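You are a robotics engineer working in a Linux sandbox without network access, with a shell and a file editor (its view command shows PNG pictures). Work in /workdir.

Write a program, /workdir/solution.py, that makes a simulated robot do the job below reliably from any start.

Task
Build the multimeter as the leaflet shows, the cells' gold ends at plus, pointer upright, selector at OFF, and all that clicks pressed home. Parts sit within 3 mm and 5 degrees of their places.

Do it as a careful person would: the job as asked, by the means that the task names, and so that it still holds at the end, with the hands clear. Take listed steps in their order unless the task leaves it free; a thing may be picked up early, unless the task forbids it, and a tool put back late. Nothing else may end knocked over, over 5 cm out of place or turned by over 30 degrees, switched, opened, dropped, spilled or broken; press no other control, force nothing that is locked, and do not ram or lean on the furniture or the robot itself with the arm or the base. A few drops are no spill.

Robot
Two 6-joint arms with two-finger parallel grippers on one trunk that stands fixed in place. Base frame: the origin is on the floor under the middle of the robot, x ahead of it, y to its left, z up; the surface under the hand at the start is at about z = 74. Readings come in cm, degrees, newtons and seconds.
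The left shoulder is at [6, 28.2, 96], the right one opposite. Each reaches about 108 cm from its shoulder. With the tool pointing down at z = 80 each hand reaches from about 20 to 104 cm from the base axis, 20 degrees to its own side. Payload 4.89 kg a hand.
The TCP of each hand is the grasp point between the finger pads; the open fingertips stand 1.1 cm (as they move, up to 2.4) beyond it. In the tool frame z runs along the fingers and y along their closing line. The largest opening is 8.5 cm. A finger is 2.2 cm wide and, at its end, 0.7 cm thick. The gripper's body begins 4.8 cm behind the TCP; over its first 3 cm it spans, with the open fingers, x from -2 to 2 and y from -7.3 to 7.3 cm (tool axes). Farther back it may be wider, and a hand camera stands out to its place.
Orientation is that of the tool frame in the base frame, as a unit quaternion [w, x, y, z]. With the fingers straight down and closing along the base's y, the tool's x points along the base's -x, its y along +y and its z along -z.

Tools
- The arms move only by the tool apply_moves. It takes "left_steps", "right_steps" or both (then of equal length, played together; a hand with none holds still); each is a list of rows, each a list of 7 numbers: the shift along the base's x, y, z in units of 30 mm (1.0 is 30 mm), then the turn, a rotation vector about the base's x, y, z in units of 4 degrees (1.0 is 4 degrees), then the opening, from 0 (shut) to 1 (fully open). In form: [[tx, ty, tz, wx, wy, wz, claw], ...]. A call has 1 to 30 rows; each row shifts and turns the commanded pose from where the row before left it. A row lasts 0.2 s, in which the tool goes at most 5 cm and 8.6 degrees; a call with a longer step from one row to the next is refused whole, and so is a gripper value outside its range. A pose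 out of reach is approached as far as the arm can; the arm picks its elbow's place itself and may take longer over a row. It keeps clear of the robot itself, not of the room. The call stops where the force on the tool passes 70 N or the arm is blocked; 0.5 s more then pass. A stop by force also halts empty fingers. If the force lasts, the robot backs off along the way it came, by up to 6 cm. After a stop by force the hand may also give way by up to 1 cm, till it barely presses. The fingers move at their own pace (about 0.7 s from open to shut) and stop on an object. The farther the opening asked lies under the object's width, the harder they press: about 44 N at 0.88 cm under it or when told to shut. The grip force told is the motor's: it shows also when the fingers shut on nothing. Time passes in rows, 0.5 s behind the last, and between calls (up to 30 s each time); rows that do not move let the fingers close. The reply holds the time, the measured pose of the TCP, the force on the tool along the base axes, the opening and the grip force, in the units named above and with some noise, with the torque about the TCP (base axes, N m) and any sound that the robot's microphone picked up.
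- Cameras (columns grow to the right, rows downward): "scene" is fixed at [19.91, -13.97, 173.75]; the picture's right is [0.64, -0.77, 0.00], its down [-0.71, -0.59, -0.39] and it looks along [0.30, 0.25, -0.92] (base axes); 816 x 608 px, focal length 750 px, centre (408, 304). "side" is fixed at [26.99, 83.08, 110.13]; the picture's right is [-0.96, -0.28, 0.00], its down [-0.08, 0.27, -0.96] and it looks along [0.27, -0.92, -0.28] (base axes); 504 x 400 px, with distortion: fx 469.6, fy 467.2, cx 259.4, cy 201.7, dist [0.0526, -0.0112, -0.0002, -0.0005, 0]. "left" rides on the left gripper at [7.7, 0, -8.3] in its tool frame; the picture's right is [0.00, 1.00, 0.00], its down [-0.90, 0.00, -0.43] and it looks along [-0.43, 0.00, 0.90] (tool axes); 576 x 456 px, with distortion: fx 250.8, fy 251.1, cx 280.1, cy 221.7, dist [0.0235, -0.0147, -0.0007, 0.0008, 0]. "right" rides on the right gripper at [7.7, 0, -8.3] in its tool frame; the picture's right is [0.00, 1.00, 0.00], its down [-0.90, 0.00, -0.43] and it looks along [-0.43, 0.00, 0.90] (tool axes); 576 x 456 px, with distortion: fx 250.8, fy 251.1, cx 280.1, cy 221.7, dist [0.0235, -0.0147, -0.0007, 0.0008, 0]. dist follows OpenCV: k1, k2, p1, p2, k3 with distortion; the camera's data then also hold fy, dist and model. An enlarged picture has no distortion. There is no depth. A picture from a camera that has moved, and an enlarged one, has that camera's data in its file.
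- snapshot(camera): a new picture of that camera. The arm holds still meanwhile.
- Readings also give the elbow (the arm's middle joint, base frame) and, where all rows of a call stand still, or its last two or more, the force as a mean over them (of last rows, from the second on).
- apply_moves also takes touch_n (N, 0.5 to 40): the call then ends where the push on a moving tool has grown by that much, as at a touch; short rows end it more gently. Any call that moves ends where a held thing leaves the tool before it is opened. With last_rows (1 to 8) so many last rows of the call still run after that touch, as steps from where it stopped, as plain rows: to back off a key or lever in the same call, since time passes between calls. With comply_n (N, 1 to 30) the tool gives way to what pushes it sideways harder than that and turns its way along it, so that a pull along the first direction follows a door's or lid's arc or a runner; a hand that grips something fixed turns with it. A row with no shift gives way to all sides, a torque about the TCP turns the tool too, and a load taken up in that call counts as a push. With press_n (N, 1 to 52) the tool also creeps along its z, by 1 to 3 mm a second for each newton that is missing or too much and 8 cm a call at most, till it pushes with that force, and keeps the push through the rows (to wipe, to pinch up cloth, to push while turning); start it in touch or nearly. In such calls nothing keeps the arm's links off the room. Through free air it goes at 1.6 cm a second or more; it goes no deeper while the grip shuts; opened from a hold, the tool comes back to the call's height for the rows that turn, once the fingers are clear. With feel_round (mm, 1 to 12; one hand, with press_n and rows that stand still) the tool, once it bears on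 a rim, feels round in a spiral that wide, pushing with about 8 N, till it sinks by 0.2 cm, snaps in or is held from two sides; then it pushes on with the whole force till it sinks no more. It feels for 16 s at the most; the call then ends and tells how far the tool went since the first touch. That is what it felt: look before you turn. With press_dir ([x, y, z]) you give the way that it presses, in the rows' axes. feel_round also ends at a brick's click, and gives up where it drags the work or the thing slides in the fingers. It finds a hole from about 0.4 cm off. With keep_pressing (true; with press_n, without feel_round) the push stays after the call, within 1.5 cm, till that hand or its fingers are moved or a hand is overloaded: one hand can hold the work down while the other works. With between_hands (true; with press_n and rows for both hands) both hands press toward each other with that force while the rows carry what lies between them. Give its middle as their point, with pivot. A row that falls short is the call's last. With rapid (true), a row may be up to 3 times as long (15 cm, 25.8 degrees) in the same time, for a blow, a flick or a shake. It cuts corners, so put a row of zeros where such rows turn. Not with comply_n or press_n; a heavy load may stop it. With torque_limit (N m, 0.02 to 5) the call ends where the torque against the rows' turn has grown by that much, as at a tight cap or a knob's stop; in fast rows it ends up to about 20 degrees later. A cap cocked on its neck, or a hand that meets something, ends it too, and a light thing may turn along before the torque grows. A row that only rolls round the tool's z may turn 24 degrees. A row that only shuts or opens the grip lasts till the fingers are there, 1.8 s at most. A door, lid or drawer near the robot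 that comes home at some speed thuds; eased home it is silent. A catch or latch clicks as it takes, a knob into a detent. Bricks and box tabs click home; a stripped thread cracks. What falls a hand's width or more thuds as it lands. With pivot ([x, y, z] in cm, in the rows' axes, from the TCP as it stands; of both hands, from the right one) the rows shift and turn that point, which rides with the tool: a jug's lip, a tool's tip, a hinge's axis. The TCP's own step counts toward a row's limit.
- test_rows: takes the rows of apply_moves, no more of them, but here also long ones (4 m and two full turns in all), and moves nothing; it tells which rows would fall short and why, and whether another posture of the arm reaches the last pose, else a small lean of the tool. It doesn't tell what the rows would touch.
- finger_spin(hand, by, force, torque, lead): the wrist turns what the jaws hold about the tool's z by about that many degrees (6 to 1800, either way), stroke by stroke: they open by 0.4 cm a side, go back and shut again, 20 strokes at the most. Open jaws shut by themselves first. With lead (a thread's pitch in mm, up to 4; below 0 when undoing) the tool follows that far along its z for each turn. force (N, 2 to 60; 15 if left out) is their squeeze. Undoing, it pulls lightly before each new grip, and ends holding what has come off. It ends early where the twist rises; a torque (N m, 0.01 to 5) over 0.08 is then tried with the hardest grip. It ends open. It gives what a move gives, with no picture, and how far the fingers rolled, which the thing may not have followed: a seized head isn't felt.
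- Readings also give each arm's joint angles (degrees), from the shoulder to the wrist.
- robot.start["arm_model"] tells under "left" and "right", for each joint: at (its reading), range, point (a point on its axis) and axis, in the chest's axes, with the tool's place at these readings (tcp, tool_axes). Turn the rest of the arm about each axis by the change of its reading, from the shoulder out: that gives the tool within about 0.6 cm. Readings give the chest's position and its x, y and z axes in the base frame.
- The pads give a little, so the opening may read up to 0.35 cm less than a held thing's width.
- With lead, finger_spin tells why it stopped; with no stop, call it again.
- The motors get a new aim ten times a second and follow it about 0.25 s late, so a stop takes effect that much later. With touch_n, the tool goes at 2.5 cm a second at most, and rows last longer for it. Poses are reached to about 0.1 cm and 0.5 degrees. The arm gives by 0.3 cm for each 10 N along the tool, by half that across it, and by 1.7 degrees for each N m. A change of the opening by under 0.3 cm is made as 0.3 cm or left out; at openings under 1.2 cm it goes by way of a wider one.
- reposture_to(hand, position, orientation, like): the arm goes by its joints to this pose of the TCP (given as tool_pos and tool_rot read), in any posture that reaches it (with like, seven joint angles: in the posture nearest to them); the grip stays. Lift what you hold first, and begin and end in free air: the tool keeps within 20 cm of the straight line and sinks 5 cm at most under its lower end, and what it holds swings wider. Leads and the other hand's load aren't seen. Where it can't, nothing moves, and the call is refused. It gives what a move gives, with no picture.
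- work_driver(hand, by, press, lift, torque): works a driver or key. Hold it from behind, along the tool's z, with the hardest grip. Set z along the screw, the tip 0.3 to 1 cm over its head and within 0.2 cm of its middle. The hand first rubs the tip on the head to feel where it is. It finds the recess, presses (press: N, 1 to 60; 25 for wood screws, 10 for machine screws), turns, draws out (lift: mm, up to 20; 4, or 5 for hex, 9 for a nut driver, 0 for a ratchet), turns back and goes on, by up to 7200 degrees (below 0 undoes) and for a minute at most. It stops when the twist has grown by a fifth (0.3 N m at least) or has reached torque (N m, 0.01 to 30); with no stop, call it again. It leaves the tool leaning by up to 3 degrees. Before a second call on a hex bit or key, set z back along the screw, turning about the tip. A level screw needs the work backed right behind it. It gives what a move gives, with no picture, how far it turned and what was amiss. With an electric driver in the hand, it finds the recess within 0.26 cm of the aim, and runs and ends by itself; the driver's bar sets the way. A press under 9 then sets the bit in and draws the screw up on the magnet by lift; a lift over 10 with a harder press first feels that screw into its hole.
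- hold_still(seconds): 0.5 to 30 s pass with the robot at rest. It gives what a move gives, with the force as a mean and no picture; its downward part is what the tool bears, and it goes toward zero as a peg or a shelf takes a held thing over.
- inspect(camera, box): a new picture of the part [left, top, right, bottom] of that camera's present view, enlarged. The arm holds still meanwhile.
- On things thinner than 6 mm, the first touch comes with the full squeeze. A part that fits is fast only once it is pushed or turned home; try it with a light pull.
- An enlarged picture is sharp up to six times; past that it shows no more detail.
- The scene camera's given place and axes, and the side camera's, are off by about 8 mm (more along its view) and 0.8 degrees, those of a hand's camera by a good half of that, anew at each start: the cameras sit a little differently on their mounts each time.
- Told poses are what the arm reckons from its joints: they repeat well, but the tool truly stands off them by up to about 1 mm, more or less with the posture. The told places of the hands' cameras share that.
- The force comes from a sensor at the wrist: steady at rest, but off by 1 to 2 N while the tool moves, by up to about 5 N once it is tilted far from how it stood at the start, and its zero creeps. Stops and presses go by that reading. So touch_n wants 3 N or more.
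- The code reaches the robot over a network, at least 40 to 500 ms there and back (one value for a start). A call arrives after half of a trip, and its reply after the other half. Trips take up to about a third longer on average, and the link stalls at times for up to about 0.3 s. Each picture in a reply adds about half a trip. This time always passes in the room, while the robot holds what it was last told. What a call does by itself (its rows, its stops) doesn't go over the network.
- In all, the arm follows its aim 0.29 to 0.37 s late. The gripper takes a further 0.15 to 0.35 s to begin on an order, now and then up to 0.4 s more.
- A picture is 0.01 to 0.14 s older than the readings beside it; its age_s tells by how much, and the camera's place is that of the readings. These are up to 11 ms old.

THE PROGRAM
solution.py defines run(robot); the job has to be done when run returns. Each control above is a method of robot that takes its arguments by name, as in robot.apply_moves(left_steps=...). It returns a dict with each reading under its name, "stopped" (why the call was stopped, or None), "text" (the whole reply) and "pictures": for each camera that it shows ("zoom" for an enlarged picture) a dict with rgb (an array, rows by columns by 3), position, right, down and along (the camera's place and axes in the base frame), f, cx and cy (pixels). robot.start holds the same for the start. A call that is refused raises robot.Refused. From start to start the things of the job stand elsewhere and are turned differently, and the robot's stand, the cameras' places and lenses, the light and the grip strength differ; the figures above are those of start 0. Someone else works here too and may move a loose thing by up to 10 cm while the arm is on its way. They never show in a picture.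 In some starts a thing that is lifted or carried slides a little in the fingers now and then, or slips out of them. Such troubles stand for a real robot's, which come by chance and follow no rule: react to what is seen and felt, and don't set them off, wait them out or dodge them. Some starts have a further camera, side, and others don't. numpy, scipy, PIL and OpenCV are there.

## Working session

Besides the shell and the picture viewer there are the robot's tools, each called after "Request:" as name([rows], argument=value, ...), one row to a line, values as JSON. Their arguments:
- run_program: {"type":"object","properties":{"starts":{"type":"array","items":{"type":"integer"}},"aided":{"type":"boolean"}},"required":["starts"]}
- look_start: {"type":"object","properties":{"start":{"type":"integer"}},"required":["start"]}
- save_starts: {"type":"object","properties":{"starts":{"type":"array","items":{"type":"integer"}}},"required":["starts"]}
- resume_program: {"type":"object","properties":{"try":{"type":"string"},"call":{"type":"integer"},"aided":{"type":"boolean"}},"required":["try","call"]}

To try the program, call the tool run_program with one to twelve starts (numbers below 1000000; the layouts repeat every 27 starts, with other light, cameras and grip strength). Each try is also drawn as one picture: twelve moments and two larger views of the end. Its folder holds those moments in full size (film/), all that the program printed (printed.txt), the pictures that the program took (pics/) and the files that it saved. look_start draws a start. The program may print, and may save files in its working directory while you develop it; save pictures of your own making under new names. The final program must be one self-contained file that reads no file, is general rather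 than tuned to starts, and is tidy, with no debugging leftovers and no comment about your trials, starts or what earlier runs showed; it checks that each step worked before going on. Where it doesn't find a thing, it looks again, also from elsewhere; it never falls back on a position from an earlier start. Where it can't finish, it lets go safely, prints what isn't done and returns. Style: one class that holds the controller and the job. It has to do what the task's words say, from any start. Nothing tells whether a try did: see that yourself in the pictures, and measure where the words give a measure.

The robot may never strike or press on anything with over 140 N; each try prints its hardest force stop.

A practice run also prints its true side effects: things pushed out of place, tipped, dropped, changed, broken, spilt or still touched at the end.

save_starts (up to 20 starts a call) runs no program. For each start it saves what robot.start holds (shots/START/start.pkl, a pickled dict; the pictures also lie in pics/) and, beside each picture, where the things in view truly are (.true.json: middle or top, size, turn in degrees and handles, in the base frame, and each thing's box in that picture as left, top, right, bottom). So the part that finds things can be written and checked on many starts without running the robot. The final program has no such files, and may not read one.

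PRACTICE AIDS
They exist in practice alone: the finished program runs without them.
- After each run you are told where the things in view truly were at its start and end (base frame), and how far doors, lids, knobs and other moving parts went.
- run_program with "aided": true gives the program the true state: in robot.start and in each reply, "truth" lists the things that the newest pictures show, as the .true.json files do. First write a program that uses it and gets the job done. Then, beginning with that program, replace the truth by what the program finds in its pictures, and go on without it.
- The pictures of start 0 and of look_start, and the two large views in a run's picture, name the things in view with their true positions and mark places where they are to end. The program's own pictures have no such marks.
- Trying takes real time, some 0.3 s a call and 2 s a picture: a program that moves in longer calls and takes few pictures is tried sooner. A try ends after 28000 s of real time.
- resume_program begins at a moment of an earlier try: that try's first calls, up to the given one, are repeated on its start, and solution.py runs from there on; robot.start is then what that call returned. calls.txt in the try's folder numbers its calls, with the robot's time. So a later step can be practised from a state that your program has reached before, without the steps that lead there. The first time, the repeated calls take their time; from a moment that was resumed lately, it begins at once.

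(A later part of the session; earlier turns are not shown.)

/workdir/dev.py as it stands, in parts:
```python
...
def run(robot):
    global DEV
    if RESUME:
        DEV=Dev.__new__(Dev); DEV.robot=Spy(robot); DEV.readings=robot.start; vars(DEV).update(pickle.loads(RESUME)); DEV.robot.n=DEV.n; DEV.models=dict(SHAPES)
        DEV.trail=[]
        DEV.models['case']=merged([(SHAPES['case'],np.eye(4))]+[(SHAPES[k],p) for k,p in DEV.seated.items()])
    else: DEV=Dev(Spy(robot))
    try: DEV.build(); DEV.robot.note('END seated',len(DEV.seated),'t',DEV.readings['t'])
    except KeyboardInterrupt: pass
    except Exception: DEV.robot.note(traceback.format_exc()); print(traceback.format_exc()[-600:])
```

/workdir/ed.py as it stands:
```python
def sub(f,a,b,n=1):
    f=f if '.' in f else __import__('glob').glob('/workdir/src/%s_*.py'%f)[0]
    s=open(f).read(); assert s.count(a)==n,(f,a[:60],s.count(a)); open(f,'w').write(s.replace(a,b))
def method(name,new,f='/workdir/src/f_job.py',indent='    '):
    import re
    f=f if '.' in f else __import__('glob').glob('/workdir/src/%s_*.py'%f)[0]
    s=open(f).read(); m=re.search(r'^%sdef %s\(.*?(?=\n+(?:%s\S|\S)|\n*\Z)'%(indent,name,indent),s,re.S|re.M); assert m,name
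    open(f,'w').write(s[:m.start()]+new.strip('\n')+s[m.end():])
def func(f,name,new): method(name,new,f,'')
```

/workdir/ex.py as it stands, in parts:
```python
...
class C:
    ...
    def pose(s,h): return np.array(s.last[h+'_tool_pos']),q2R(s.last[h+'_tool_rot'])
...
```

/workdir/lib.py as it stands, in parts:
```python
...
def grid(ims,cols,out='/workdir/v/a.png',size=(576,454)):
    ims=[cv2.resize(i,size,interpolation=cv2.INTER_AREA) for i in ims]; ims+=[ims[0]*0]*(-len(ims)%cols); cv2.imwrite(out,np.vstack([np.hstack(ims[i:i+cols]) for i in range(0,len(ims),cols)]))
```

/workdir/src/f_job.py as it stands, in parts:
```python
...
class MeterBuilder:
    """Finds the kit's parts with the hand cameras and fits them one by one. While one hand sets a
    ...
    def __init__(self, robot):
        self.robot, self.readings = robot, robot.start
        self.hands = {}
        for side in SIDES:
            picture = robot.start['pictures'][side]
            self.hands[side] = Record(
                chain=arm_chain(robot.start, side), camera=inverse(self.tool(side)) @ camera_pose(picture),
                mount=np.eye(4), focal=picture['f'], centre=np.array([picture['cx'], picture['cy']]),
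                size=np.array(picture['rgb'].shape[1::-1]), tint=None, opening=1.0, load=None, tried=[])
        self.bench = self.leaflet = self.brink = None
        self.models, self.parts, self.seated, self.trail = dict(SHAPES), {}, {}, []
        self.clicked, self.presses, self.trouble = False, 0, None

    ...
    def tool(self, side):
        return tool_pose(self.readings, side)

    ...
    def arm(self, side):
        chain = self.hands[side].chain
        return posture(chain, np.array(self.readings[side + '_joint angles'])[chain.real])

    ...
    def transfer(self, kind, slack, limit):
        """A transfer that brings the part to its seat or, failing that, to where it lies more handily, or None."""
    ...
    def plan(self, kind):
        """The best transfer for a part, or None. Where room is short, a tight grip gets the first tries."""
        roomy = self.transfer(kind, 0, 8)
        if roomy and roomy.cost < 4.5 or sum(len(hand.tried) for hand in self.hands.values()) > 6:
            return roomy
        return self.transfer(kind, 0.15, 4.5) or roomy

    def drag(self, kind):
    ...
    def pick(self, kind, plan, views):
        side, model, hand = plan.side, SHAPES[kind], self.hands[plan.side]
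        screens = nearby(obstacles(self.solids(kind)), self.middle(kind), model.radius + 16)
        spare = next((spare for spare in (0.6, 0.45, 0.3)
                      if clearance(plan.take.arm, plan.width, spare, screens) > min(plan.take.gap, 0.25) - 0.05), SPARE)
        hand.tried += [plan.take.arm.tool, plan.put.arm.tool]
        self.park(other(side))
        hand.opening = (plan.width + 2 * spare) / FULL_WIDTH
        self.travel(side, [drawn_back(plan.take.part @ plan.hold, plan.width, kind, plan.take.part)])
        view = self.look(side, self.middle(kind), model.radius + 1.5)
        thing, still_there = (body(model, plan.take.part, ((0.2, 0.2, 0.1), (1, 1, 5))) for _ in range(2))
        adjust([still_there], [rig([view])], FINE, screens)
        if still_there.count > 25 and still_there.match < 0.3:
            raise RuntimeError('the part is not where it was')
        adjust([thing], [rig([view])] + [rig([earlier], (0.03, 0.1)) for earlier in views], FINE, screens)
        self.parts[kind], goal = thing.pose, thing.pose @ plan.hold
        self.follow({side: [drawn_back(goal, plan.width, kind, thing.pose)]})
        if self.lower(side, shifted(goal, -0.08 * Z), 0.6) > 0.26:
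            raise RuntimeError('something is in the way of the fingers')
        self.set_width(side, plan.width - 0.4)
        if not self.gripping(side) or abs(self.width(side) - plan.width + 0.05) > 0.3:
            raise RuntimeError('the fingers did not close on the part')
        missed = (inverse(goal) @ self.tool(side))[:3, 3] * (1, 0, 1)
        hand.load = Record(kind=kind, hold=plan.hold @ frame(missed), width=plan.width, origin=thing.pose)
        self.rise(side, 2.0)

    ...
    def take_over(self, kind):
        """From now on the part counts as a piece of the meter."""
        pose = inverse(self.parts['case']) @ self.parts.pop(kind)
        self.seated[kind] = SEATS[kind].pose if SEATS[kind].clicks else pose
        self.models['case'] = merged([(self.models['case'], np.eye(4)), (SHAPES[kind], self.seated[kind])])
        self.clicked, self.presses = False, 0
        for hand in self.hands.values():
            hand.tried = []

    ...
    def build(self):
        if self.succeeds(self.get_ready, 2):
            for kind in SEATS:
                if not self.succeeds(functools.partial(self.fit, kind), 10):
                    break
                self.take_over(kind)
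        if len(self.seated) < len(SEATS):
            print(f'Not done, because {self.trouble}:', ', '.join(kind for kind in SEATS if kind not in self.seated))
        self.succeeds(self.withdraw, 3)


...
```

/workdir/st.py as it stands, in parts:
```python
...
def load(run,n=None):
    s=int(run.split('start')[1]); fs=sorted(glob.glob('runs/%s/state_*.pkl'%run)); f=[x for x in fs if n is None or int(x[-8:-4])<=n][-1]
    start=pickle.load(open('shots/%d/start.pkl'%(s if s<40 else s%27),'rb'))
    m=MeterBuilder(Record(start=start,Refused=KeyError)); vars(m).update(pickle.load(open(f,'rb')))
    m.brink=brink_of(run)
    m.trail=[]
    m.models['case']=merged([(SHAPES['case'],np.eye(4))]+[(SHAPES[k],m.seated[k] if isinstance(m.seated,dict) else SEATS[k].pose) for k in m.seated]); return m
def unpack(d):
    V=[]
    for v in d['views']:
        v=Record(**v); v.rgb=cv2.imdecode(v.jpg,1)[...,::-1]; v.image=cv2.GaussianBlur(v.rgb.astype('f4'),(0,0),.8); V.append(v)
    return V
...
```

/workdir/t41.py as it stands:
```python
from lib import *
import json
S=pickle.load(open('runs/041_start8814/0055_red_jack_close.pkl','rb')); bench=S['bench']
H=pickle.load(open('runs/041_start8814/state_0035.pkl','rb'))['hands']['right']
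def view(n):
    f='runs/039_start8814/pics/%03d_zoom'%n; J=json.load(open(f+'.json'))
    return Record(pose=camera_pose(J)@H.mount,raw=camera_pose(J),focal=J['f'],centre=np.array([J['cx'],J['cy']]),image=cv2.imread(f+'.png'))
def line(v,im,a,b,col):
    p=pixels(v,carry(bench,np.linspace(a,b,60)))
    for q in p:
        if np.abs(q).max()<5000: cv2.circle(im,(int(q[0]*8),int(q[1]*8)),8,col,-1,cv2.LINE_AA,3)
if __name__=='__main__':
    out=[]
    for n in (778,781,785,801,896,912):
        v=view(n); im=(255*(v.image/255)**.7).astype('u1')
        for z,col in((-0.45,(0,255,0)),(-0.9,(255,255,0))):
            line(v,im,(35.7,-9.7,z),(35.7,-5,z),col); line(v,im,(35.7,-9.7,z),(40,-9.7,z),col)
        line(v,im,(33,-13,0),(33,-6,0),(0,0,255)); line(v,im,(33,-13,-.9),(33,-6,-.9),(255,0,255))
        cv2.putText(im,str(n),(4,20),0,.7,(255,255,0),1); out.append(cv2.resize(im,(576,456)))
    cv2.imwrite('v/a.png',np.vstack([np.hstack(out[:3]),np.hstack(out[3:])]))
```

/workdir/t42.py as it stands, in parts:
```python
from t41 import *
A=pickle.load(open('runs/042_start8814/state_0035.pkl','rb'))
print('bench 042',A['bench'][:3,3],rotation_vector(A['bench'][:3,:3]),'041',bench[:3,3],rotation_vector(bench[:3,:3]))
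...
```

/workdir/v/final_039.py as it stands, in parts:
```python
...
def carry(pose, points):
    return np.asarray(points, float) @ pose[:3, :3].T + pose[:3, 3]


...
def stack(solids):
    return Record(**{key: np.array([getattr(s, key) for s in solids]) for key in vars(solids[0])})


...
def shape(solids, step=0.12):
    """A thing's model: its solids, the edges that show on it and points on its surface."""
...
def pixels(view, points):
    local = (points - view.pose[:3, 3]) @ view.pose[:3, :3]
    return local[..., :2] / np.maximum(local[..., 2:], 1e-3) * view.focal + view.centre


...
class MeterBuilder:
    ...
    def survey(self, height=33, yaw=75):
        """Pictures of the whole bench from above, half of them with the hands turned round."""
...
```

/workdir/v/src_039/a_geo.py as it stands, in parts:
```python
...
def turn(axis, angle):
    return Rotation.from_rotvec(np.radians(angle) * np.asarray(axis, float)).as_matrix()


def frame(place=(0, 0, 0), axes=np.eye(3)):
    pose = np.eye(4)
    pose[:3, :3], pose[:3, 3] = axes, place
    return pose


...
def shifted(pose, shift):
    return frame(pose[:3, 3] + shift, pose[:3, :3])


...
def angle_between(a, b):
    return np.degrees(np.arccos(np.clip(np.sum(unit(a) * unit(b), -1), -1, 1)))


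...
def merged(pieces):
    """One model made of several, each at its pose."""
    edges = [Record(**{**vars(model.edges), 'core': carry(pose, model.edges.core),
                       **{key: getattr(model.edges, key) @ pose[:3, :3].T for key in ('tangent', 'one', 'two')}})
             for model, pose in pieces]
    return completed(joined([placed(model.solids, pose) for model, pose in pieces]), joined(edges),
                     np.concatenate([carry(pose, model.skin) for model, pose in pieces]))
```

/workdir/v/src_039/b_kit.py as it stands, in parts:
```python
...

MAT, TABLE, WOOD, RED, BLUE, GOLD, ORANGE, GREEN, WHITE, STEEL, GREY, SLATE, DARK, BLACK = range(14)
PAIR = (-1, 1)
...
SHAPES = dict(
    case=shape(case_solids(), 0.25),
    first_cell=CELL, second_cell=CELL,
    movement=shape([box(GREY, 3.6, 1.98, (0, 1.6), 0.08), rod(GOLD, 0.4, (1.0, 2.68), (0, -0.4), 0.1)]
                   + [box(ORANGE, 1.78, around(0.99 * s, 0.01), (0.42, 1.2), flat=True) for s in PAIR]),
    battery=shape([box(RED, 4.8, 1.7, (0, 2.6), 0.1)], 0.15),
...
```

View /workdir/v/a.png

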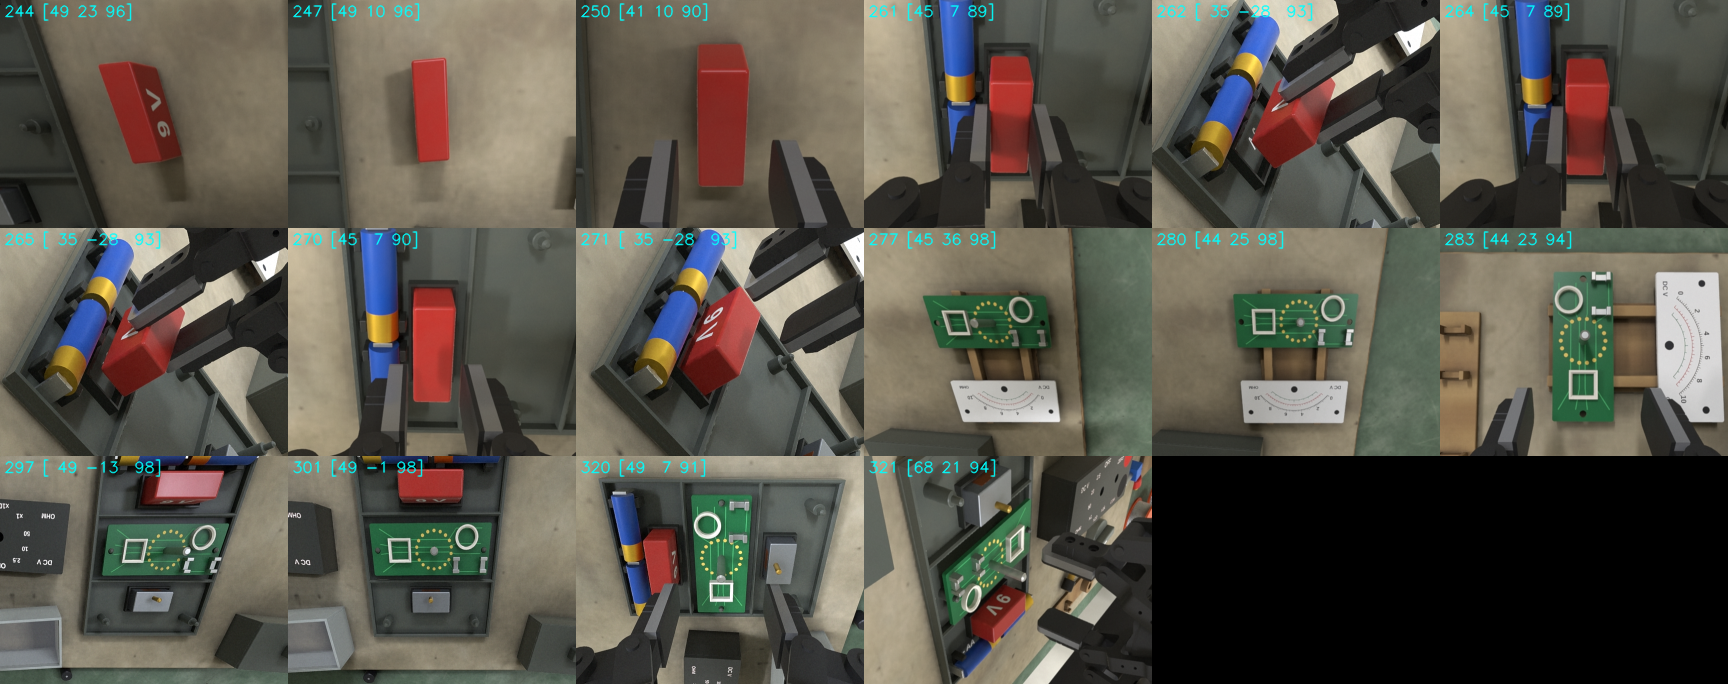

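```bash
cd /workdir && sed -n 194,205p runs/039_start8814/calls.txt; cat > solution.py <<'E'
def run(robot):
    print(robot.start['text'])
E
```

```text
194 372.8 s apply_moves
195 373.0 s test_rows
196 377.0 s apply_moves
197 380.2 s apply_moves
198 382.0 s apply_moves
199 383.8 s apply_moves
200 385.6 s apply_moves
201 388.0 s apply_moves
202 389.1 s apply_moves
203 390.1 s apply_moves
204 391.9 s apply_moves
205 393.5 s apply_moves
```

Request:
resume_program(try="039_start8814", call=201, aided=true)

```text
start 8814: the program ran to its end; ended at 388 s after 0 calls; force stops 0; side effects: meter movement is still touched; picture: runs/044_start8814/film.png
truly, at the start (base frame, cm): meter case middle [49.1, -1.0, 76.3], turned -90.0 degrees; block battery middle [48.6, 10.3, 76.2], turned -176.0 degrees; switch rotor middle [29.1, -17.4, 75.2], turned 122.0 degrees; scale plate middle [51.8, 24.5, 76.3], turned -90.0 degrees; round cell middle [30.8, 18.7, 75.6], turned -47.0 degrees; round cell middle [35.1, 15.0, 76.5], turned -90.0 degrees; battery cover middle [58.6, 15.0, 77.0], turned -95.0 degrees; range board middle [44.4, 24.5, 77.8], turned -90.0 degrees; meter fuse middle [34.9, 2.4, 75.2], turned 135.0 degrees; buzzer middle [63.4, -8.7, 74.7], turned 98.0 degrees; zero trimmer middle [43.0, -29.6, 75.6], turned 102.0 degrees; range panel middle [48.1, -16.0, 76.5], turned -93.0 degrees; range selector middle [39.6, -22.8, 75.9], turned 9.0 degrees; zero wheel middle [57.9, -32.1, 75.6], turned 46.0 degrees; red jack middle [39.8, -35.0, 74.7], turned -60.0 degrees; black jack middle [37.1, -16.9, 75.6], turned 25.0 degrees
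truly, at the end (base frame, cm): meter case middle [49.2, -1.1, 76.3], turned -90.0 degrees; block battery middle [48.6, 10.3, 76.2], turned -176.0 degrees; switch rotor middle [29.1, -17.4, 75.2], turned 122.0 degrees; scale plate middle [51.8, 24.5, 76.3], turned -90.0 degrees; round cell middle [42.3, 1.6, 76.4], turned -90.0 degrees; round cell middle [42.3, -3.8, 76.4], turned -90.0 degrees; battery cover middle [58.6, 15.0, 77.0], turned -95.0 degrees; range board middle [44.4, 24.5, 77.8], turned -90.0 degrees; meter fuse middle [34.9, 2.4, 75.2], turned 135.0 degrees; buzzer middle [63.4, -8.7, 74.7], turned 98.0 degrees; zero trimmer middle [43.0, -29.7, 75.6], turned 96.0 degrees; range panel middle [48.1, -16.0, 76.5], turned -93.0 degrees; range selector middle [39.6, -22.8, 75.9], turned 9.0 degrees; zero wheel middle [57.9, -32.1, 75.6], turned 46.0 degrees; red jack middle [39.8, -35.0, 74.7], turned -60.0 degrees; black jack middle [37.2, -16.8, 75.6], turned 46.0 degrees
t: 388.0
left_tool_pos: [53.74, -1.11, 79.25]
left_tool_rot: [0.003, 1.0, 0.002, 0.002]
left_contact_force: [-6.2, 2.7, 29.6]
left_mean force: [-6.92, 3.35, 30.47]
left_wrist_torque: [0.11, 0.22, 0.02]
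left_width: 1.15
left_finger_force: 2.5
left_joint angles: [30.0, 35.4, 0.0, 98.6, 134.3, 89.9, -149.8]
left_elbow: [26.99, 29.1, 130.59]
right_tool_pos: [64.32, -19.97, 91.83]
right_tool_rot: [0.043, -0.223, 0.829, 0.512]
right_contact_force: [0.9, -4.3, 4.5]
right_mean force: [1.17, -4.18, 4.43]
right_wrist_torque: [-0.23, -0.08, 0.02]
right_width: 8.52
right_finger_force: 0.0
right_joint angles: [-11.5, 30.2, 0.0, 97.2, 92.8, 35.1, -59.9]
right_elbow: [27.09, -45.61, 132.68]
left joints allow a turn about the tool's z of: [20.0, -320.0]
chest position: [-0.06, 0.01, 95.99]
chest axes: [[1.0, 0.0, 0.0007], [0.0, 1.0, -0.0001], [-0.0007, 0.0001, 1.0]]
heard: snap
```

Request:
resume_program(try="039_start8814", call=724, aided=true)

```text
start 8814: the program ran to its end; ended at 1340 s after 0 calls; force stops 0; side effects: none; picture: runs/045_start8814/film.png
truly, at the start (base frame, cm): meter case middle [49.1, -1.0, 76.3], turned -90.0 degrees; block battery middle [48.6, 10.3, 76.2], turned -176.0 degrees; switch rotor middle [29.1, -17.4, 75.2], turned 122.0 degrees; scale plate middle [51.8, 24.5, 76.3], turned -90.0 degrees; round cell middle [30.8, 18.7, 75.6], turned -47.0 degrees; round cell middle [35.1, 15.0, 76.5], turned -90.0 degrees; battery cover middle [58.6, 15.0, 77.0], turned -95.0 degrees; range board middle [44.4, 24.5, 77.8], turned -90.0 degrees; meter fuse middle [34.9, 2.4, 75.2], turned 135.0 degrees; buzzer middle [63.4, -8.7, 74.7], turned 98.0 degrees; zero trimmer middle [43.0, -29.6, 75.6], turned 102.0 degrees; range panel middle [48.1, -16.0, 76.5], turned -93.0 degrees; range selector middle [39.6, -22.8, 75.9], turned 9.0 degrees; zero wheel middle [57.9, -32.1, 75.6], turned 46.0 degrees; red jack middle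 [39.8, -35.0, 74.7], turned -60.0 degrees; black jack middle [37.1, -16.9, 75.6], turned 25.0 degrees
truly, at the end (base frame, cm): meter case middle [49.4, -1.1, 76.3], turned -90.0 degrees; scale plate middle [55.0, -1.0, 77.2], turned -90.0 degrees; battery cover middle [43.8, -1.1, 77.5], turned -90.0 degrees; range board middle [49.4, -1.1, 77.8], turned -90.0 degrees; zero trimmer middle [49.4, -3.8, 77.9], turned 91.0 degrees; range panel middle [49.4, -1.1, 76.9], turned -90.0 degrees; range selector middle [39.6, -22.8, 75.9], turned 9.0 degrees; zero wheel middle [57.9, -32.1, 75.6], turned 46.0 degrees; red jack middle [39.8, -35.0, 74.7], turned -60.0 degrees; black jack middle [37.2, -16.8, 75.6], turned 46.0 degrees; meter pointer middle [54.9, -1.0, 77.8], turned -89.0 degrees; meter window middle [55.0, -1.0, 77.5], turned -90.0 degrees; solder reel middle [33.1, -39.0, 75.4], turned -85.0 degrees; solder reel middle [33.1, -47.6, 75.4], turned -94.0 degrees; parts rest middle [33.6, -21.0, 75.5], turned -90.0 degrees; flux tin middle [33.1, -56.0, 75.5], turned -90.0 degrees
t: 1339.6
left_tool_pos: [44.04, 38.07, 104.9]
left_tool_rot: [0.001, -0.001, 1.0, -0.001]
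left_contact_force: [0.4, 0.4, -0.3]
left_wrist_torque: [-0.06, 0.07, -0.01]
left_width: 4.99
left_finger_force: 0.1
left_joint angles: [-14.6, -17.4, 0.0, 118.4, 101.0, 89.9, -14.6]
left_elbow: [-6.1, 38.1, 136.6]
right_tool_pos: [36.62, -35.12, 86.45]
right_tool_rot: [-0.002, 0.0, 1.0, 0.001]
right_contact_force: [0.1, 0.1, 0.7]
right_wrist_torque: [-0.01, 0.05, -0.04]
right_width: 8.52
right_finger_force: 0.1
right_joint angles: [-12.7, -14.2, 0.0, 146.7, 132.3, 90.0, -12.6]
right_elbow: [-4.0, -39.01, 137.18]
right joints allow a turn about the tool's z of: [180.0, -160.0]
chest position: [-0.02, 0.01, 96.0]
chest axes: [[1.0, 0.0, 0.0], [0.0, 1.0, -0.0001], [0.0, 0.0001, 1.0]]
```

Request:
resume_program(try="039_start8814", call=877, aided=true)

```text
start 8814: the program ran to its end; ended at 1655 s after 0 calls; force stops 1, the hardest at 70 N; side effects: meter mat is still touched; picture: runs/046_start8814/film.png
truly, at the start (base frame, cm): meter case middle [49.1, -1.0, 76.3], turned -90.0 degrees; block battery middle [48.6, 10.3, 76.2], turned -176.0 degrees; switch rotor middle [29.1, -17.4, 75.2], turned 122.0 degrees; scale plate middle [51.8, 24.5, 76.3], turned -90.0 degrees; round cell middle [30.8, 18.7, 75.6], turned -47.0 degrees; round cell middle [35.1, 15.0, 76.5], turned -90.0 degrees; battery cover middle [58.6, 15.0, 77.0], turned -95.0 degrees; range board middle [44.4, 24.5, 77.8], turned -90.0 degrees; meter fuse middle [34.9, 2.4, 75.2], turned 135.0 degrees; buzzer middle [63.4, -8.7, 74.7], turned 98.0 degrees; zero trimmer middle [43.0, -29.6, 75.6], turned 102.0 degrees; range panel middle [48.1, -16.0, 76.5], turned -93.0 degrees; range selector middle [39.6, -22.8, 75.9], turned 9.0 degrees; zero wheel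 middle [57.9, -32.1, 75.6], turned 46.0 degrees; red jack middle [39.8, -35.0, 74.7], turned -60.0 degrees; black jack middle [37.1, -16.9, 75.6], turned 25.0 degrees
truly, at the end (base frame, cm): meter case middle [49.4, -1.1, 76.3], turned -90.0 degrees; scale plate middle [55.0, -1.0, 77.2], turned -90.0 degrees; battery cover middle [43.8, -1.1, 77.5], turned -90.0 degrees; range board middle [49.4, -1.1, 77.8], turned -90.0 degrees; zero trimmer middle [49.4, -3.8, 77.9], turned 91.0 degrees; range panel middle [49.4, -1.1, 76.9], turned -90.0 degrees; range selector middle [39.6, -22.8, 75.9], turned 9.0 degrees; zero wheel middle [57.9, -32.1, 75.6], turned 46.0 degrees; red jack middle [44.2, -29.0, 75.6], turned -28.0 degrees; black jack middle [37.2, -16.8, 75.6], turned 46.0 degrees; meter pointer middle [54.9, -1.0, 77.8], turned -89.0 degrees; meter window middle [55.0, -1.0, 77.5], turned -90.0 degrees; parts rest middle [33.6, -21.0, 75.5], turned -90.0 degrees; solder reel middle [33.1, -39.0, 75.4], turned -85.0 degrees; solder reel middle [33.1, -47.6, 75.4], turned -94.0 degrees; wooden caddy middle [57.1, -48.0, 76.2], turned -90.0 degrees
t: 1654.6
left_tool_pos: [44.05, 38.06, 104.9]
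left_tool_rot: [0.001, -0.001, 1.0, 0.0]
left_contact_force: [0.3, 0.2, -0.4]
left_wrist_torque: [-0.02, 0.04, 0.01]
left_width: 4.99
left_finger_force: 0.1
left_joint angles: [-14.6, -17.4, 0.0, 118.4, 101.0, 89.9, -14.6]
left_elbow: [-6.1, 38.1, 136.6]
right_tool_pos: [45.39, -26.97, 77.07]
right_tool_rot: [-0.437, -0.459, 0.734, -0.245]
right_contact_force: [0.3, -1.7, 3.5]
right_wrist_torque: [0.33, -0.19, -0.11]
right_width: 2.59
right_finger_force: 0.4
right_joint angles: [21.1, 41.2, 0.0, 100.8, 88.9, 124.1, -25.6]
right_elbow: [31.9, -31.31, 127.98]
right joints allow a turn about the tool's z of: [200.0, -150.0]
chest position: [-0.01, 0.0, 96.0]
chest axes: [[1.0, 0.0, 0.0], [0.0, 1.0, 0.0], [0.0, 0.0, 1.0]]
stops so far: 1, the hardest at 70 N
stopped in row 4 (right hand): the force on the tool changed by as much as was asked; the commanded pose now lies on the row's line, as far along as the tool got
```

```bash
cd /workdir; cp v/final_039.py solution.py; export OMP_NUM_THREADS=1; cat st.py; ls runs/043_start8814/*.pkl; grep -h "TROUBLE" runs/02[4-9]_*/log.txt runs/03*/log.txt | sed 's/#[0-9]* *TROUBLE //' | awk '{$1=""; print}' | sort | uniq -c | sort -rn | head -20
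```

```text
from lib import *
def load(run,n=None):
    s=int(run.split('start')[1]); fs=sorted(glob.glob('runs/%s/state_*.pkl'%run)); f=[x for x in fs if n is None or int(x[-8:-4])<=n][-1]
    start=pickle.load(open('shots/%d/start.pkl'%(s if s<40 else s%27),'rb'))
    m=MeterBuilder(Record(start=start,Refused=KeyError)); vars(m).update(pickle.load(open(f,'rb')))
    m.brink=brink_of(run)
    m.trail=[]
    m.models['case']=merged([(SHAPES['case'],np.eye(4))]+[(SHAPES[k],m.seated[k] if isinstance(m.seated,dict) else SEATS[k].pose) for k in m.seated]); return m
def unpack(d):
    V=[]
    for v in d['views']:
        v=Record(**v); v.rgb=cv2.imdecode(v.jpg,1)[...,::-1]; v.image=cv2.GaussianBlur(v.rgb.astype('f4'),(0,0),.8); V.append(v)
    return V
def brink_of(run):
    f='v/brink_%s.pkl'%run
    try: return pickle.load(open(f,'rb'))
    except Exception: pass
    d=pickle.load(open(sorted(glob.glob('runs/%s/*survey.pkl'%run))[0],'rb')); b=d.get('brink')
    if b is None: b=find_border(unpack(d),d['bench'],(-26,-20),lambda logs: logs[...,1]-logs[...,0])
    pickle.dump(b,open(f,'wb')); return b
NAMES={'meter case':'case','block battery':'battery','switch rotor':'rotor','scale plate':'scale','round cell':'cell','battery cover':'cover','range board':'board','meter fuse':'fuse','buzzer':'buzzer','zero trimmer':'trimmer','range panel':'panel','range selector':'selector','zero wheel':'wheel','red jack':'red_jack','black jack':'black_jack'}
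def scene(f):
    d=pickle.load(open(f,'rb')); m=MeterBuilder.__new__(MeterBuilder); m.bench,m.leaflet,m.brink,m.parts,m.seated=d['bench'],d['leaflet'],brink_of(f.split('/')[1]),d['parts'],d['seated']
    m.models=dict(SHAPES); m.models['case']=merged([(SHAPES['case'],np.eye(4))]+[(SHAPES[k],p) for k,p in m.seated.items()]); return d,m,unpack(d)
def versus(kind,pose,T):
    T=T['things'] if isinstance(T,dict) else T; c=carry(pose,SHAPES[kind].middle); tt=[t for t in T if NAMES.get(t['name'])==kind or NAMES.get(t['name'])=='cell' and 'cell' in kind]
    if not tt: return None
    t=min(tt,key=lambda t:np.linalg.norm(c-t['centre'])); tilt=angle_between(pose[:3,2],Z); want=90 if 'cell' in kind or kind=='fuse' else t['tilt']
    dt=min(abs(tilt-want),abs(180-tilt-want)) if kind in REVERSIBLE else abs(tilt-want)
    return np.linalg.norm(c-t['centre']),dt
runs/043_start8814/0730_red_jack_close.pkl
runs/043_start8814/0734_red_jack_pick.pkl
runs/043_start8814/0746_red_jack_close.pkl
runs/043_start8814/0749_red_jack_pick.pkl
runs/043_start8814/0761_red_jack_close.pkl
runs/043_start8814/0764_red_jack_pick.pkl
runs/043_start8814/0780_red_jack_close.pkl
runs/043_start8814/0783_red_jack_pick.pkl
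runs/043_start8814/0795_red_jack_sight.pkl
runs/043_start8814/0798_red_jack_sight.pkl
runs/043_start8814/0804_red_jack_sight.pkl
runs/043_start8814/0816_red_jack_sight.pkl
runs/043_start8814/state_0724.pkl
runs/043_start8814/state_0740.pkl
runs/043_start8814/state_0755.pkl
     41  the part was not found ['locate']
     10  something is in the way of the fingers ['pick']
      7  the part left the fingers ['insert', 'travel', 'follow']
      6  the part is not where it was ['pick']
      5  the part does not go home []
      4  no free way for the left hand ['pick', 'travel']
      3  the part left the fingers ['pick', 'rise', 'rise']
      2  the part left the fingers ['put_down', 'travel', 'follow']
      1  the fingers did not close on the part ['pick']
      1  no free way for the right hand ['pick', 'travel']
      1  no free way for the right hand ['attend', 'poise', 'travel']
      1  no free way for the left hand ['put_down', 'travel']
      1  no free way for the left hand ['press_home', 'poise', 'travel']
      1  no free way for the left hand ['insert', 'travel']
      1  a pose was out of reach ['pick', 'travel', 'follow']
```

```bash
cd /workdir && export OMP_NUM_THREADS=1; cat > t43.py <<'E'
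from st import *
start=pickle.load(open('shots/8814/start.pkl','rb'))
m=MeterBuilder(Record(start=start,Refused=KeyError)); vars(m).update(pickle.load(open('runs/043_start8814/state_0740.pkl','rb'))); m.trail=[]
m.models['case']=merged([(SHAPES['case'],np.eye(4))]+[(SHAPES[k],p) for k,p in m.seated.items()])
base=m.parts['red_jack']; extra=int(sys.argv[1]); rng=np.random.default_rng(1)
for trial in range(4):
    m.parts['red_jack']=shifted(base,rng.normal(0,.05,3)*(1,1,.3)); seq=[]
    for h in m.hands.values(): h.tried=[]
    for n in range(10):
        p=m.plan('red_jack')
        if not p: seq.append('drag'); break
        seq.append('%.1f/w%.1f/l%.0f'%(p.cost,p.width,angle_between(p.take.arm.tool[:3,2],-Z)))
        if p.width>1.6: break
        m.hands[p.side].tried+=[p.take.arm.tool,p.put.arm.tool]+[p.take.arm.tool]*extra
    print(extra,len(seq),' '.join(seq),flush=True)
E
(timeout 560 python3 t43.py 0 > v/t43a.txt 2>&1 &) ; timeout 560 python3 t43.py 4; sleep 45; cat v/t43a.txt
```

```text
4 9 4.4/w1.4/l20 4.4/w1.4/l20 5.4/w1.4/l20 5.5/w1.4/l20 6.4/w1.4/l20 6.5/w1.4/l20 7.5/w1.4/l20 7.5/w1.4/l20 drag
4 9 4.4/w1.4/l20 4.4/w1.4/l20 5.4/w1.4/l20 5.4/w1.4/l20 6.4/w1.4/l20 6.4/w1.4/l20 7.5/w1.4/l20 7.5/w1.4/l20 drag
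4 9 4.4/w1.4/l20 4.4/w1.4/l20 5.5/w1.4/l20 5.5/w1.4/l20 6.5/w1.4/l20 6.5/w1.4/l20 7.5/w1.4/l20 7.6/w1.4/l20 drag
4 1 3.9/w1.9/l8
0 3 4.4/w1.4/l20 4.4/w1.4/l20 4.2/w1.9/l3
0 3 4.4/w1.4/l20 4.4/w1.4/l20 4.3/w1.9/l3
0 3 4.4/w1.4/l20 4.4/w1.4/l20 4.2/w1.9/l3
0 1 3.9/w1.9/l8
```

```bash
cd /workdir && export OMP_NUM_THREADS=1; python3 - <<'E'
from ed import *
sub('f',"""        \"\"\"The best transfer for a part, or None. Where room is short, a tight grip gets the first tries.\"\"\"
        roomy = self.transfer(kind, 0, 8)
        if roomy and roomy.cost < 4.5 or sum(len(hand.tried) for hand in self.hands.values()) > 6:
            return roomy
        return self.transfer(kind, 0.15, 4.5) or roomy
""","""        \"\"\"The best transfer for a part, or None. Where room is short, a tight grip gets a few tries.\"\"\"
        roomy = self.transfer(kind, 0, 8)
        if roomy and roomy.cost < 4.5 or self.tight_tries >= 4:
            return roomy
        tight = self.transfer(kind, 0.15, 4.5)
        self.tight_tries += bool(tight)
        return tight or roomy
""")
sub('f',"""> 0.26:
            raise RuntimeError('something is in the way of the fingers')
""","""> 0.26:
            hand.tried += [goal, goal @ frame(axes=turn(Z, 180))] * 4
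            raise RuntimeError('something is in the way of the fingers')
""")
sub('f',"self.clicked, self.presses, self.trouble = False, 0, None","self.clicked, self.presses, self.tight_tries, self.trouble = False, 0, 0, None")
sub('f',"""self.seated[kind])])
        self.clicked, self.presses = False, 0
""","""self.seated[kind])])
        self.clicked, self.presses, self.tight_tries = False, 0, 0
""")
sub('f',"functools.partial(self.fit, kind), 10)","functools.partial(self.fit, kind), 14)")
E
sed -i 's/        DEV.trail=\[\]/        DEV.trail=[]; DEV.tight_tries=0/' dev.py
python3 - <<'E'
s=open('t43.py').read()
s=s.replace("+[p.take.arm.tool]*extra","+[p.take.arm.tool,p.take.arm.tool@frame(axes=turn(Z,180))]*4").replace("seq=[]\n","seq=[]; m.tight_tries=0\n").replace("range(10)","range(14)").replace("if p.width>1.6: break","if p.width>1.6 and not extra: break").replace("range(4):","range(4 if not extra else 2):")
open('t43.py','w').write(s)
E
(timeout 500 python3 t43.py 1 > v/t43a.txt 2>&1 &) ; timeout 500 python3 t43.py 0; sleep 100; cat v/t43a.txt; cat > solution.py <<'E'
def run(robot):
    print(*[l for l in robot.start['text'].split('\n') if not l.startswith(('left', 'chest')) and 'joint' not in l and 'elbow' not in l], sep='\n')
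E
```

```text
0 2 4.4/w1.4/l20 4.0/w1.9/l3
0 2 4.4/w1.4/l20 4.1/w1.9/l3
0 2 4.4/w1.4/l20 4.2/w1.9/l3
0 1 3.9/w1.9/l8
1 6 4.4/w1.4/l20 4.0/w1.9/l3 5.3/w1.4/l20 6.2/w1.4/l20 7.1/w1.4/l20 drag
1 6 4.4/w1.4/l20 4.1/w1.9/l3 5.2/w1.4/l20 6.2/w1.4/l20 7.1/w1.4/l20 drag
```

Request:
resume_program(try="039_start8814", call=843, aided=true)

```text
start 8814: the program ran to its end; ended at 1590 s after 0 calls; force stops 1, the hardest at 70 N; side effects: meter mat is still touched; picture: runs/047_start8814/film.png
truly, at the start (base frame, cm): meter case middle [49.1, -1.0, 76.3], turned -90.0 degrees; block battery middle [48.6, 10.3, 76.2], turned -176.0 degrees; switch rotor middle [29.1, -17.4, 75.2], turned 122.0 degrees; scale plate middle [51.8, 24.5, 76.3], turned -90.0 degrees; round cell middle [30.8, 18.7, 75.6], turned -47.0 degrees; round cell middle [35.1, 15.0, 76.5], turned -90.0 degrees; battery cover middle [58.6, 15.0, 77.0], turned -95.0 degrees; range board middle [44.4, 24.5, 77.8], turned -90.0 degrees; meter fuse middle [34.9, 2.4, 75.2], turned 135.0 degrees; buzzer middle [63.4, -8.7, 74.7], turned 98.0 degrees; zero trimmer middle [43.0, -29.6, 75.6], turned 102.0 degrees; range panel middle [48.1, -16.0, 76.5], turned -93.0 degrees; range selector middle [39.6, -22.8, 75.9], turned 9.0 degrees; zero wheel middle [57.9, -32.1, 75.6], turned 46.0 degrees; red jack middle [39.8, -35.0, 74.7], turned -60.0 degrees; black jack middle [37.1, -16.9, 75.6], turned 25.0 degrees
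truly, at the end (base frame, cm): meter case middle [49.4, -1.1, 76.3], turned -90.0 degrees; scale plate middle [55.0, -1.0, 77.2], turned -90.0 degrees; battery cover middle [43.8, -1.1, 77.5], turned -90.0 degrees; range board middle [49.4, -1.1, 77.8], turned -90.0 degrees; zero trimmer middle [49.4, -3.8, 77.9], turned 91.0 degrees; range panel middle [49.4, -1.1, 76.9], turned -90.0 degrees; range selector middle [39.6, -22.8, 75.9], turned 9.0 degrees; zero wheel middle [57.9, -32.1, 75.6], turned 46.0 degrees; red jack middle [39.8, -35.0, 74.7], turned -60.0 degrees; black jack middle [37.2, -16.8, 75.6], turned 46.0 degrees; meter pointer middle [54.9, -1.0, 77.8], turned -89.0 degrees; meter window middle [55.0, -1.0, 77.5], turned -90.0 degrees; solder reel middle [33.1, -39.0, 75.4], turned -85.0 degrees; solder reel middle [33.1, -47.6, 75.4], turned -94.0 degrees; parts rest middle [33.6, -21.0, 75.5], turned -90.0 degrees; wooden caddy middle [57.1, -48.0, 76.2], turned -90.0 degrees
t: 1590.4
right_tool_pos: [40.12, -35.47, 77.23]
right_tool_rot: [0.073, 0.503, 0.86, -0.047]
right_contact_force: [-0.5, -0.4, 1.5]
right_wrist_torque: [0.03, -0.04, 0.01]
right_width: 2.45
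right_finger_force: 0.1
stops so far: 1, the hardest at 70 N
stopped in row 5 (right hand): the force on the tool changed by as much as was asked; the commanded pose now lies on the row's line, as far along as the tool got
```

```bash
cd /workdir; cat solution.py
```

```text
def run(robot):
    print(*[l for l in robot.start['text'].split('\n') if not l.startswith(('left', 'chest')) and 'joint' not in l and 'elbow' not in l], sep='\n')
```

Request:
resume_program(try="039_start8814", call=842, aided=true)

```text
start 8814: the program ran to its end; ended at 1589 s after 0 calls; force stops 1, the hardest at 70 N; side effects: meter mat is still touched; picture: runs/048_start8814/film.png
truly, at the start (base frame, cm): meter case middle [49.1, -1.0, 76.3], turned -90.0 degrees; block battery middle [48.6, 10.3, 76.2], turned -176.0 degrees; switch rotor middle [29.1, -17.4, 75.2], turned 122.0 degrees; scale plate middle [51.8, 24.5, 76.3], turned -90.0 degrees; round cell middle [30.8, 18.7, 75.6], turned -47.0 degrees; round cell middle [35.1, 15.0, 76.5], turned -90.0 degrees; battery cover middle [58.6, 15.0, 77.0], turned -95.0 degrees; range board middle [44.4, 24.5, 77.8], turned -90.0 degrees; meter fuse middle [34.9, 2.4, 75.2], turned 135.0 degrees; buzzer middle [63.4, -8.7, 74.7], turned 98.0 degrees; zero trimmer middle [43.0, -29.6, 75.6], turned 102.0 degrees; range panel middle [48.1, -16.0, 76.5], turned -93.0 degrees; range selector middle [39.6, -22.8, 75.9], turned 9.0 degrees; zero wheel middle [57.9, -32.1, 75.6], turned 46.0 degrees; red jack middle [39.8, -35.0, 74.7], turned -60.0 degrees; black jack middle [37.1, -16.9, 75.6], turned 25.0 degrees
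truly, at the end (base frame, cm): meter case middle [49.4, -1.1, 76.3], turned -90.0 degrees; scale plate middle [55.0, -1.0, 77.2], turned -90.0 degrees; battery cover middle [43.8, -1.1, 77.5], turned -90.0 degrees; range board middle [49.4, -1.1, 77.8], turned -90.0 degrees; zero trimmer middle [49.4, -3.8, 77.9], turned 91.0 degrees; range panel middle [49.4, -1.1, 76.9], turned -90.0 degrees; range selector middle [39.6, -22.8, 75.9], turned 9.0 degrees; zero wheel middle [57.9, -32.1, 75.6], turned 46.0 degrees; red jack middle [39.8, -35.0, 74.7], turned -60.0 degrees; black jack middle [37.2, -16.8, 75.6], turned 46.0 degrees; meter pointer middle [54.9, -1.0, 77.8], turned -89.0 degrees; meter window middle [55.0, -1.0, 77.5], turned -90.0 degrees; solder reel middle [33.1, -39.0, 75.4], turned -85.0 degrees; solder reel middle [33.1, -47.6, 75.4], turned -94.0 degrees; parts rest middle [33.6, -21.0, 75.5], turned -90.0 degrees; wooden caddy middle [57.1, -48.0, 76.2], turned -90.0 degrees
t: 1588.8
right_tool_pos: [40.12, -35.47, 77.23]
right_tool_rot: [0.073, 0.503, 0.86, -0.047]
right_contact_force: [-0.5, -0.3, 1.8]
right_wrist_torque: [0.06, -0.01, 0.01]
right_width: 2.45
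right_finger_force: 0.1
stops so far: 1, the hardest at 70 N
stopped in row 7 (right hand): the force on the tool changed by as much as was asked; the commanded pose now lies on the row's line, as far along as the tool got
```

Request:
resume_program(try="039_start8814", call=764, aided=true)

```text
start 8814: the program ran to its end; ended at 1423 s after 0 calls; force stops 0; side effects: none; picture: runs/049_start8814/film.png
truly, at the start (base frame, cm): meter case middle [49.1, -1.0, 76.3], turned -90.0 degrees; block battery middle [48.6, 10.3, 76.2], turned -176.0 degrees; switch rotor middle [29.1, -17.4, 75.2], turned 122.0 degrees; scale plate middle [51.8, 24.5, 76.3], turned -90.0 degrees; round cell middle [30.8, 18.7, 75.6], turned -47.0 degrees; round cell middle [35.1, 15.0, 76.5], turned -90.0 degrees; battery cover middle [58.6, 15.0, 77.0], turned -95.0 degrees; range board middle [44.4, 24.5, 77.8], turned -90.0 degrees; meter fuse middle [34.9, 2.4, 75.2], turned 135.0 degrees; buzzer middle [63.4, -8.7, 74.7], turned 98.0 degrees; zero trimmer middle [43.0, -29.6, 75.6], turned 102.0 degrees; range panel middle [48.1, -16.0, 76.5], turned -93.0 degrees; range selector middle [39.6, -22.8, 75.9], turned 9.0 degrees; zero wheel middle [57.9, -32.1, 75.6], turned 46.0 degrees; red jack middle [39.8, -35.0, 74.7], turned -60.0 degrees; black jack middle [37.1, -16.9, 75.6], turned 25.0 degrees
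truly, at the end (base frame, cm): meter case middle [49.4, -1.1, 76.3], turned -90.0 degrees; scale plate middle [55.0, -1.0, 77.2], turned -90.0 degrees; battery cover middle [43.8, -1.1, 77.5], turned -90.0 degrees; range board middle [49.4, -1.1, 77.8], turned -90.0 degrees; zero trimmer middle [49.4, -3.8, 77.9], turned 91.0 degrees; range panel middle [49.4, -1.1, 76.9], turned -90.0 degrees; range selector middle [39.6, -22.8, 75.9], turned 9.0 degrees; zero wheel middle [57.9, -32.1, 75.6], turned 46.0 degrees; red jack middle [39.8, -35.0, 74.7], turned -60.0 degrees; black jack middle [37.2, -16.8, 75.6], turned 46.0 degrees; meter pointer middle [54.9, -1.0, 77.8], turned -89.0 degrees; meter window middle [55.0, -1.0, 77.5], turned -90.0 degrees; solder reel middle [33.1, -39.0, 75.4], turned -85.0 degrees; solder reel middle [33.1, -47.6, 75.4], turned -94.0 degrees; parts rest middle [33.6, -21.0, 75.5], turned -90.0 degrees; wooden caddy middle [57.1, -48.0, 76.2], turned -90.0 degrees
t: 1422.7
right_tool_pos: [40.15, -35.75, 77.4]
right_tool_rot: [0.045, -0.24, 0.959, 0.144]
right_contact_force: [0.6, -0.2, 0.6]
right_wrist_torque: [0.01, 0.1, -0.01]
right_width: 1.85
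right_finger_force: 0.1
stopped in row 7 (right hand): the force on the tool changed by as much as was asked; the commanded pose now lies on the row's line, as far along as the tool got
```

Request:
resume_program(try="039_start8814", call=796, aided=true)

```text
start 8814: the program ran to its end; ended at 1492 s after 0 calls; force stops 0; side effects: caddy base is still touched; picture: runs/050_start8814/film.png
truly, at the start (base frame, cm): meter case middle [49.1, -1.0, 76.3], turned -90.0 degrees; block battery middle [48.6, 10.3, 76.2], turned -176.0 degrees; switch rotor middle [29.1, -17.4, 75.2], turned 122.0 degrees; scale plate middle [51.8, 24.5, 76.3], turned -90.0 degrees; round cell middle [30.8, 18.7, 75.6], turned -47.0 degrees; round cell middle [35.1, 15.0, 76.5], turned -90.0 degrees; battery cover middle [58.6, 15.0, 77.0], turned -95.0 degrees; range board middle [44.4, 24.5, 77.8], turned -90.0 degrees; meter fuse middle [34.9, 2.4, 75.2], turned 135.0 degrees; buzzer middle [63.4, -8.7, 74.7], turned 98.0 degrees; zero trimmer middle [43.0, -29.6, 75.6], turned 102.0 degrees; range panel middle [48.1, -16.0, 76.5], turned -93.0 degrees; range selector middle [39.6, -22.8, 75.9], turned 9.0 degrees; zero wheel middle [57.9, -32.1, 75.6], turned 46.0 degrees; red jack middle [39.8, -35.0, 74.7], turned -60.0 degrees; black jack middle [37.1, -16.9, 75.6], turned 25.0 degrees
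truly, at the end (base frame, cm): meter case middle [49.4, -1.1, 76.3], turned -90.0 degrees; scale plate middle [55.0, -1.0, 77.2], turned -90.0 degrees; battery cover middle [43.8, -1.1, 77.5], turned -90.0 degrees; range board middle [49.4, -1.1, 77.8], turned -90.0 degrees; zero trimmer middle [49.4, -3.8, 77.9], turned 91.0 degrees; range panel middle [49.4, -1.1, 76.9], turned -90.0 degrees; range selector middle [39.6, -22.8, 75.9], turned 9.0 degrees; zero wheel middle [57.9, -32.1, 75.6], turned 46.0 degrees; red jack middle [39.8, -35.0, 74.7], turned -60.0 degrees; black jack middle [37.2, -16.8, 75.6], turned 46.0 degrees; meter pointer middle [54.9, -1.0, 77.8], turned -89.0 degrees; meter window middle [55.0, -1.0, 77.5], turned -90.0 degrees; solder reel middle [33.1, -39.0, 75.4], turned -85.0 degrees; solder reel middle [33.1, -47.6, 75.4], turned -94.0 degrees; parts rest middle [33.6, -21.0, 75.5], turned -90.0 degrees; wooden caddy middle [57.1, -48.0, 76.2], turned -90.0 degrees
t: 1491.7
right_tool_pos: [40.36, -35.61, 77.39]
right_tool_rot: [-0.15, 0.958, 0.239, 0.052]
right_contact_force: [-0.2, 0.4, 2.0]
right_wrist_torque: [0.14, 0.03, -0.02]
right_width: 1.8
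right_finger_force: 0.1
stopped in row 7 (right hand): the force on the tool changed by as much as was asked; the commanded pose now lies on the row's line, as far along as the tool got
```

```bash
cd /workdir && export OMP_NUM_THREADS=1; cp v/final_039.py solution.py; cat > t44.py <<'E'
from st import *
def ortho(v,bench,z,xs=(31.5,39.5),ys=(-13,-5),s=36):
    yy,xx=np.mgrid[ys[1]:ys[0]:-1/s,xs[0]:xs[1]:1/s]; P=carry(bench,np.stack([xx,yy,0*xx+z],-1).reshape(-1,3)); q=pixels(v,P).reshape(*xx.shape,2).astype('f4')
    im=cv2.remap(v.rgb[...,::-1].copy(),q[...,0],q[...,1],cv2.INTER_CUBIC); im=(255*(im/255)**.7).astype('u1')
    px=lambda x,y:(int(round((x-xs[0])*s)),int(round((ys[1]-y)*s)))
    for y,c in((-9.7,(0,255,0)),(-10,(0,0,255))): cv2.line(im,px(38,y),px(39.5,y),c,1)
    for x,c in((35.7,(0,255,0)),(35.5,(0,0,255))): cv2.line(im,px(x,-5),px(x,-6.5),c,1)
    return im
out=[]
import t41
A=pickle.load(open('runs/042_start8814/state_0035.pkl','rb'))
for n in (778,781,801,896):
    v=t41.view(n); v.pose=v.raw@A['hands']['right'].mount; v.rgb=v.image[...,::-1]; out.append(ortho(v,A['bench'],-.45))
for f in sorted(glob.glob('runs/025_*/00[0-4]*survey.pkl'))[:8]:
    d=pickle.load(open(f,'rb')); V=unpack(d); c=carry(d['bench'],(35.7,-9.7,-.45))
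    V=[v for v in V if np.all((pixels(v,c)>25)&(pixels(v,c)<np.array(v.rgb.shape[1::-1])-25))]
    if V: v=min(V,key=lambda v:np.linalg.norm((v.pose[:3,3]-c)[:2])); out.append(ortho(v,d['bench'],-.45)); cv2.putText(out[-1],f.split('/')[1],(4,16),0,.5,(255,255,0),1)
grid(out,4,size=(288,288))
E
python3 t44.py
```

```text
(no output)
```

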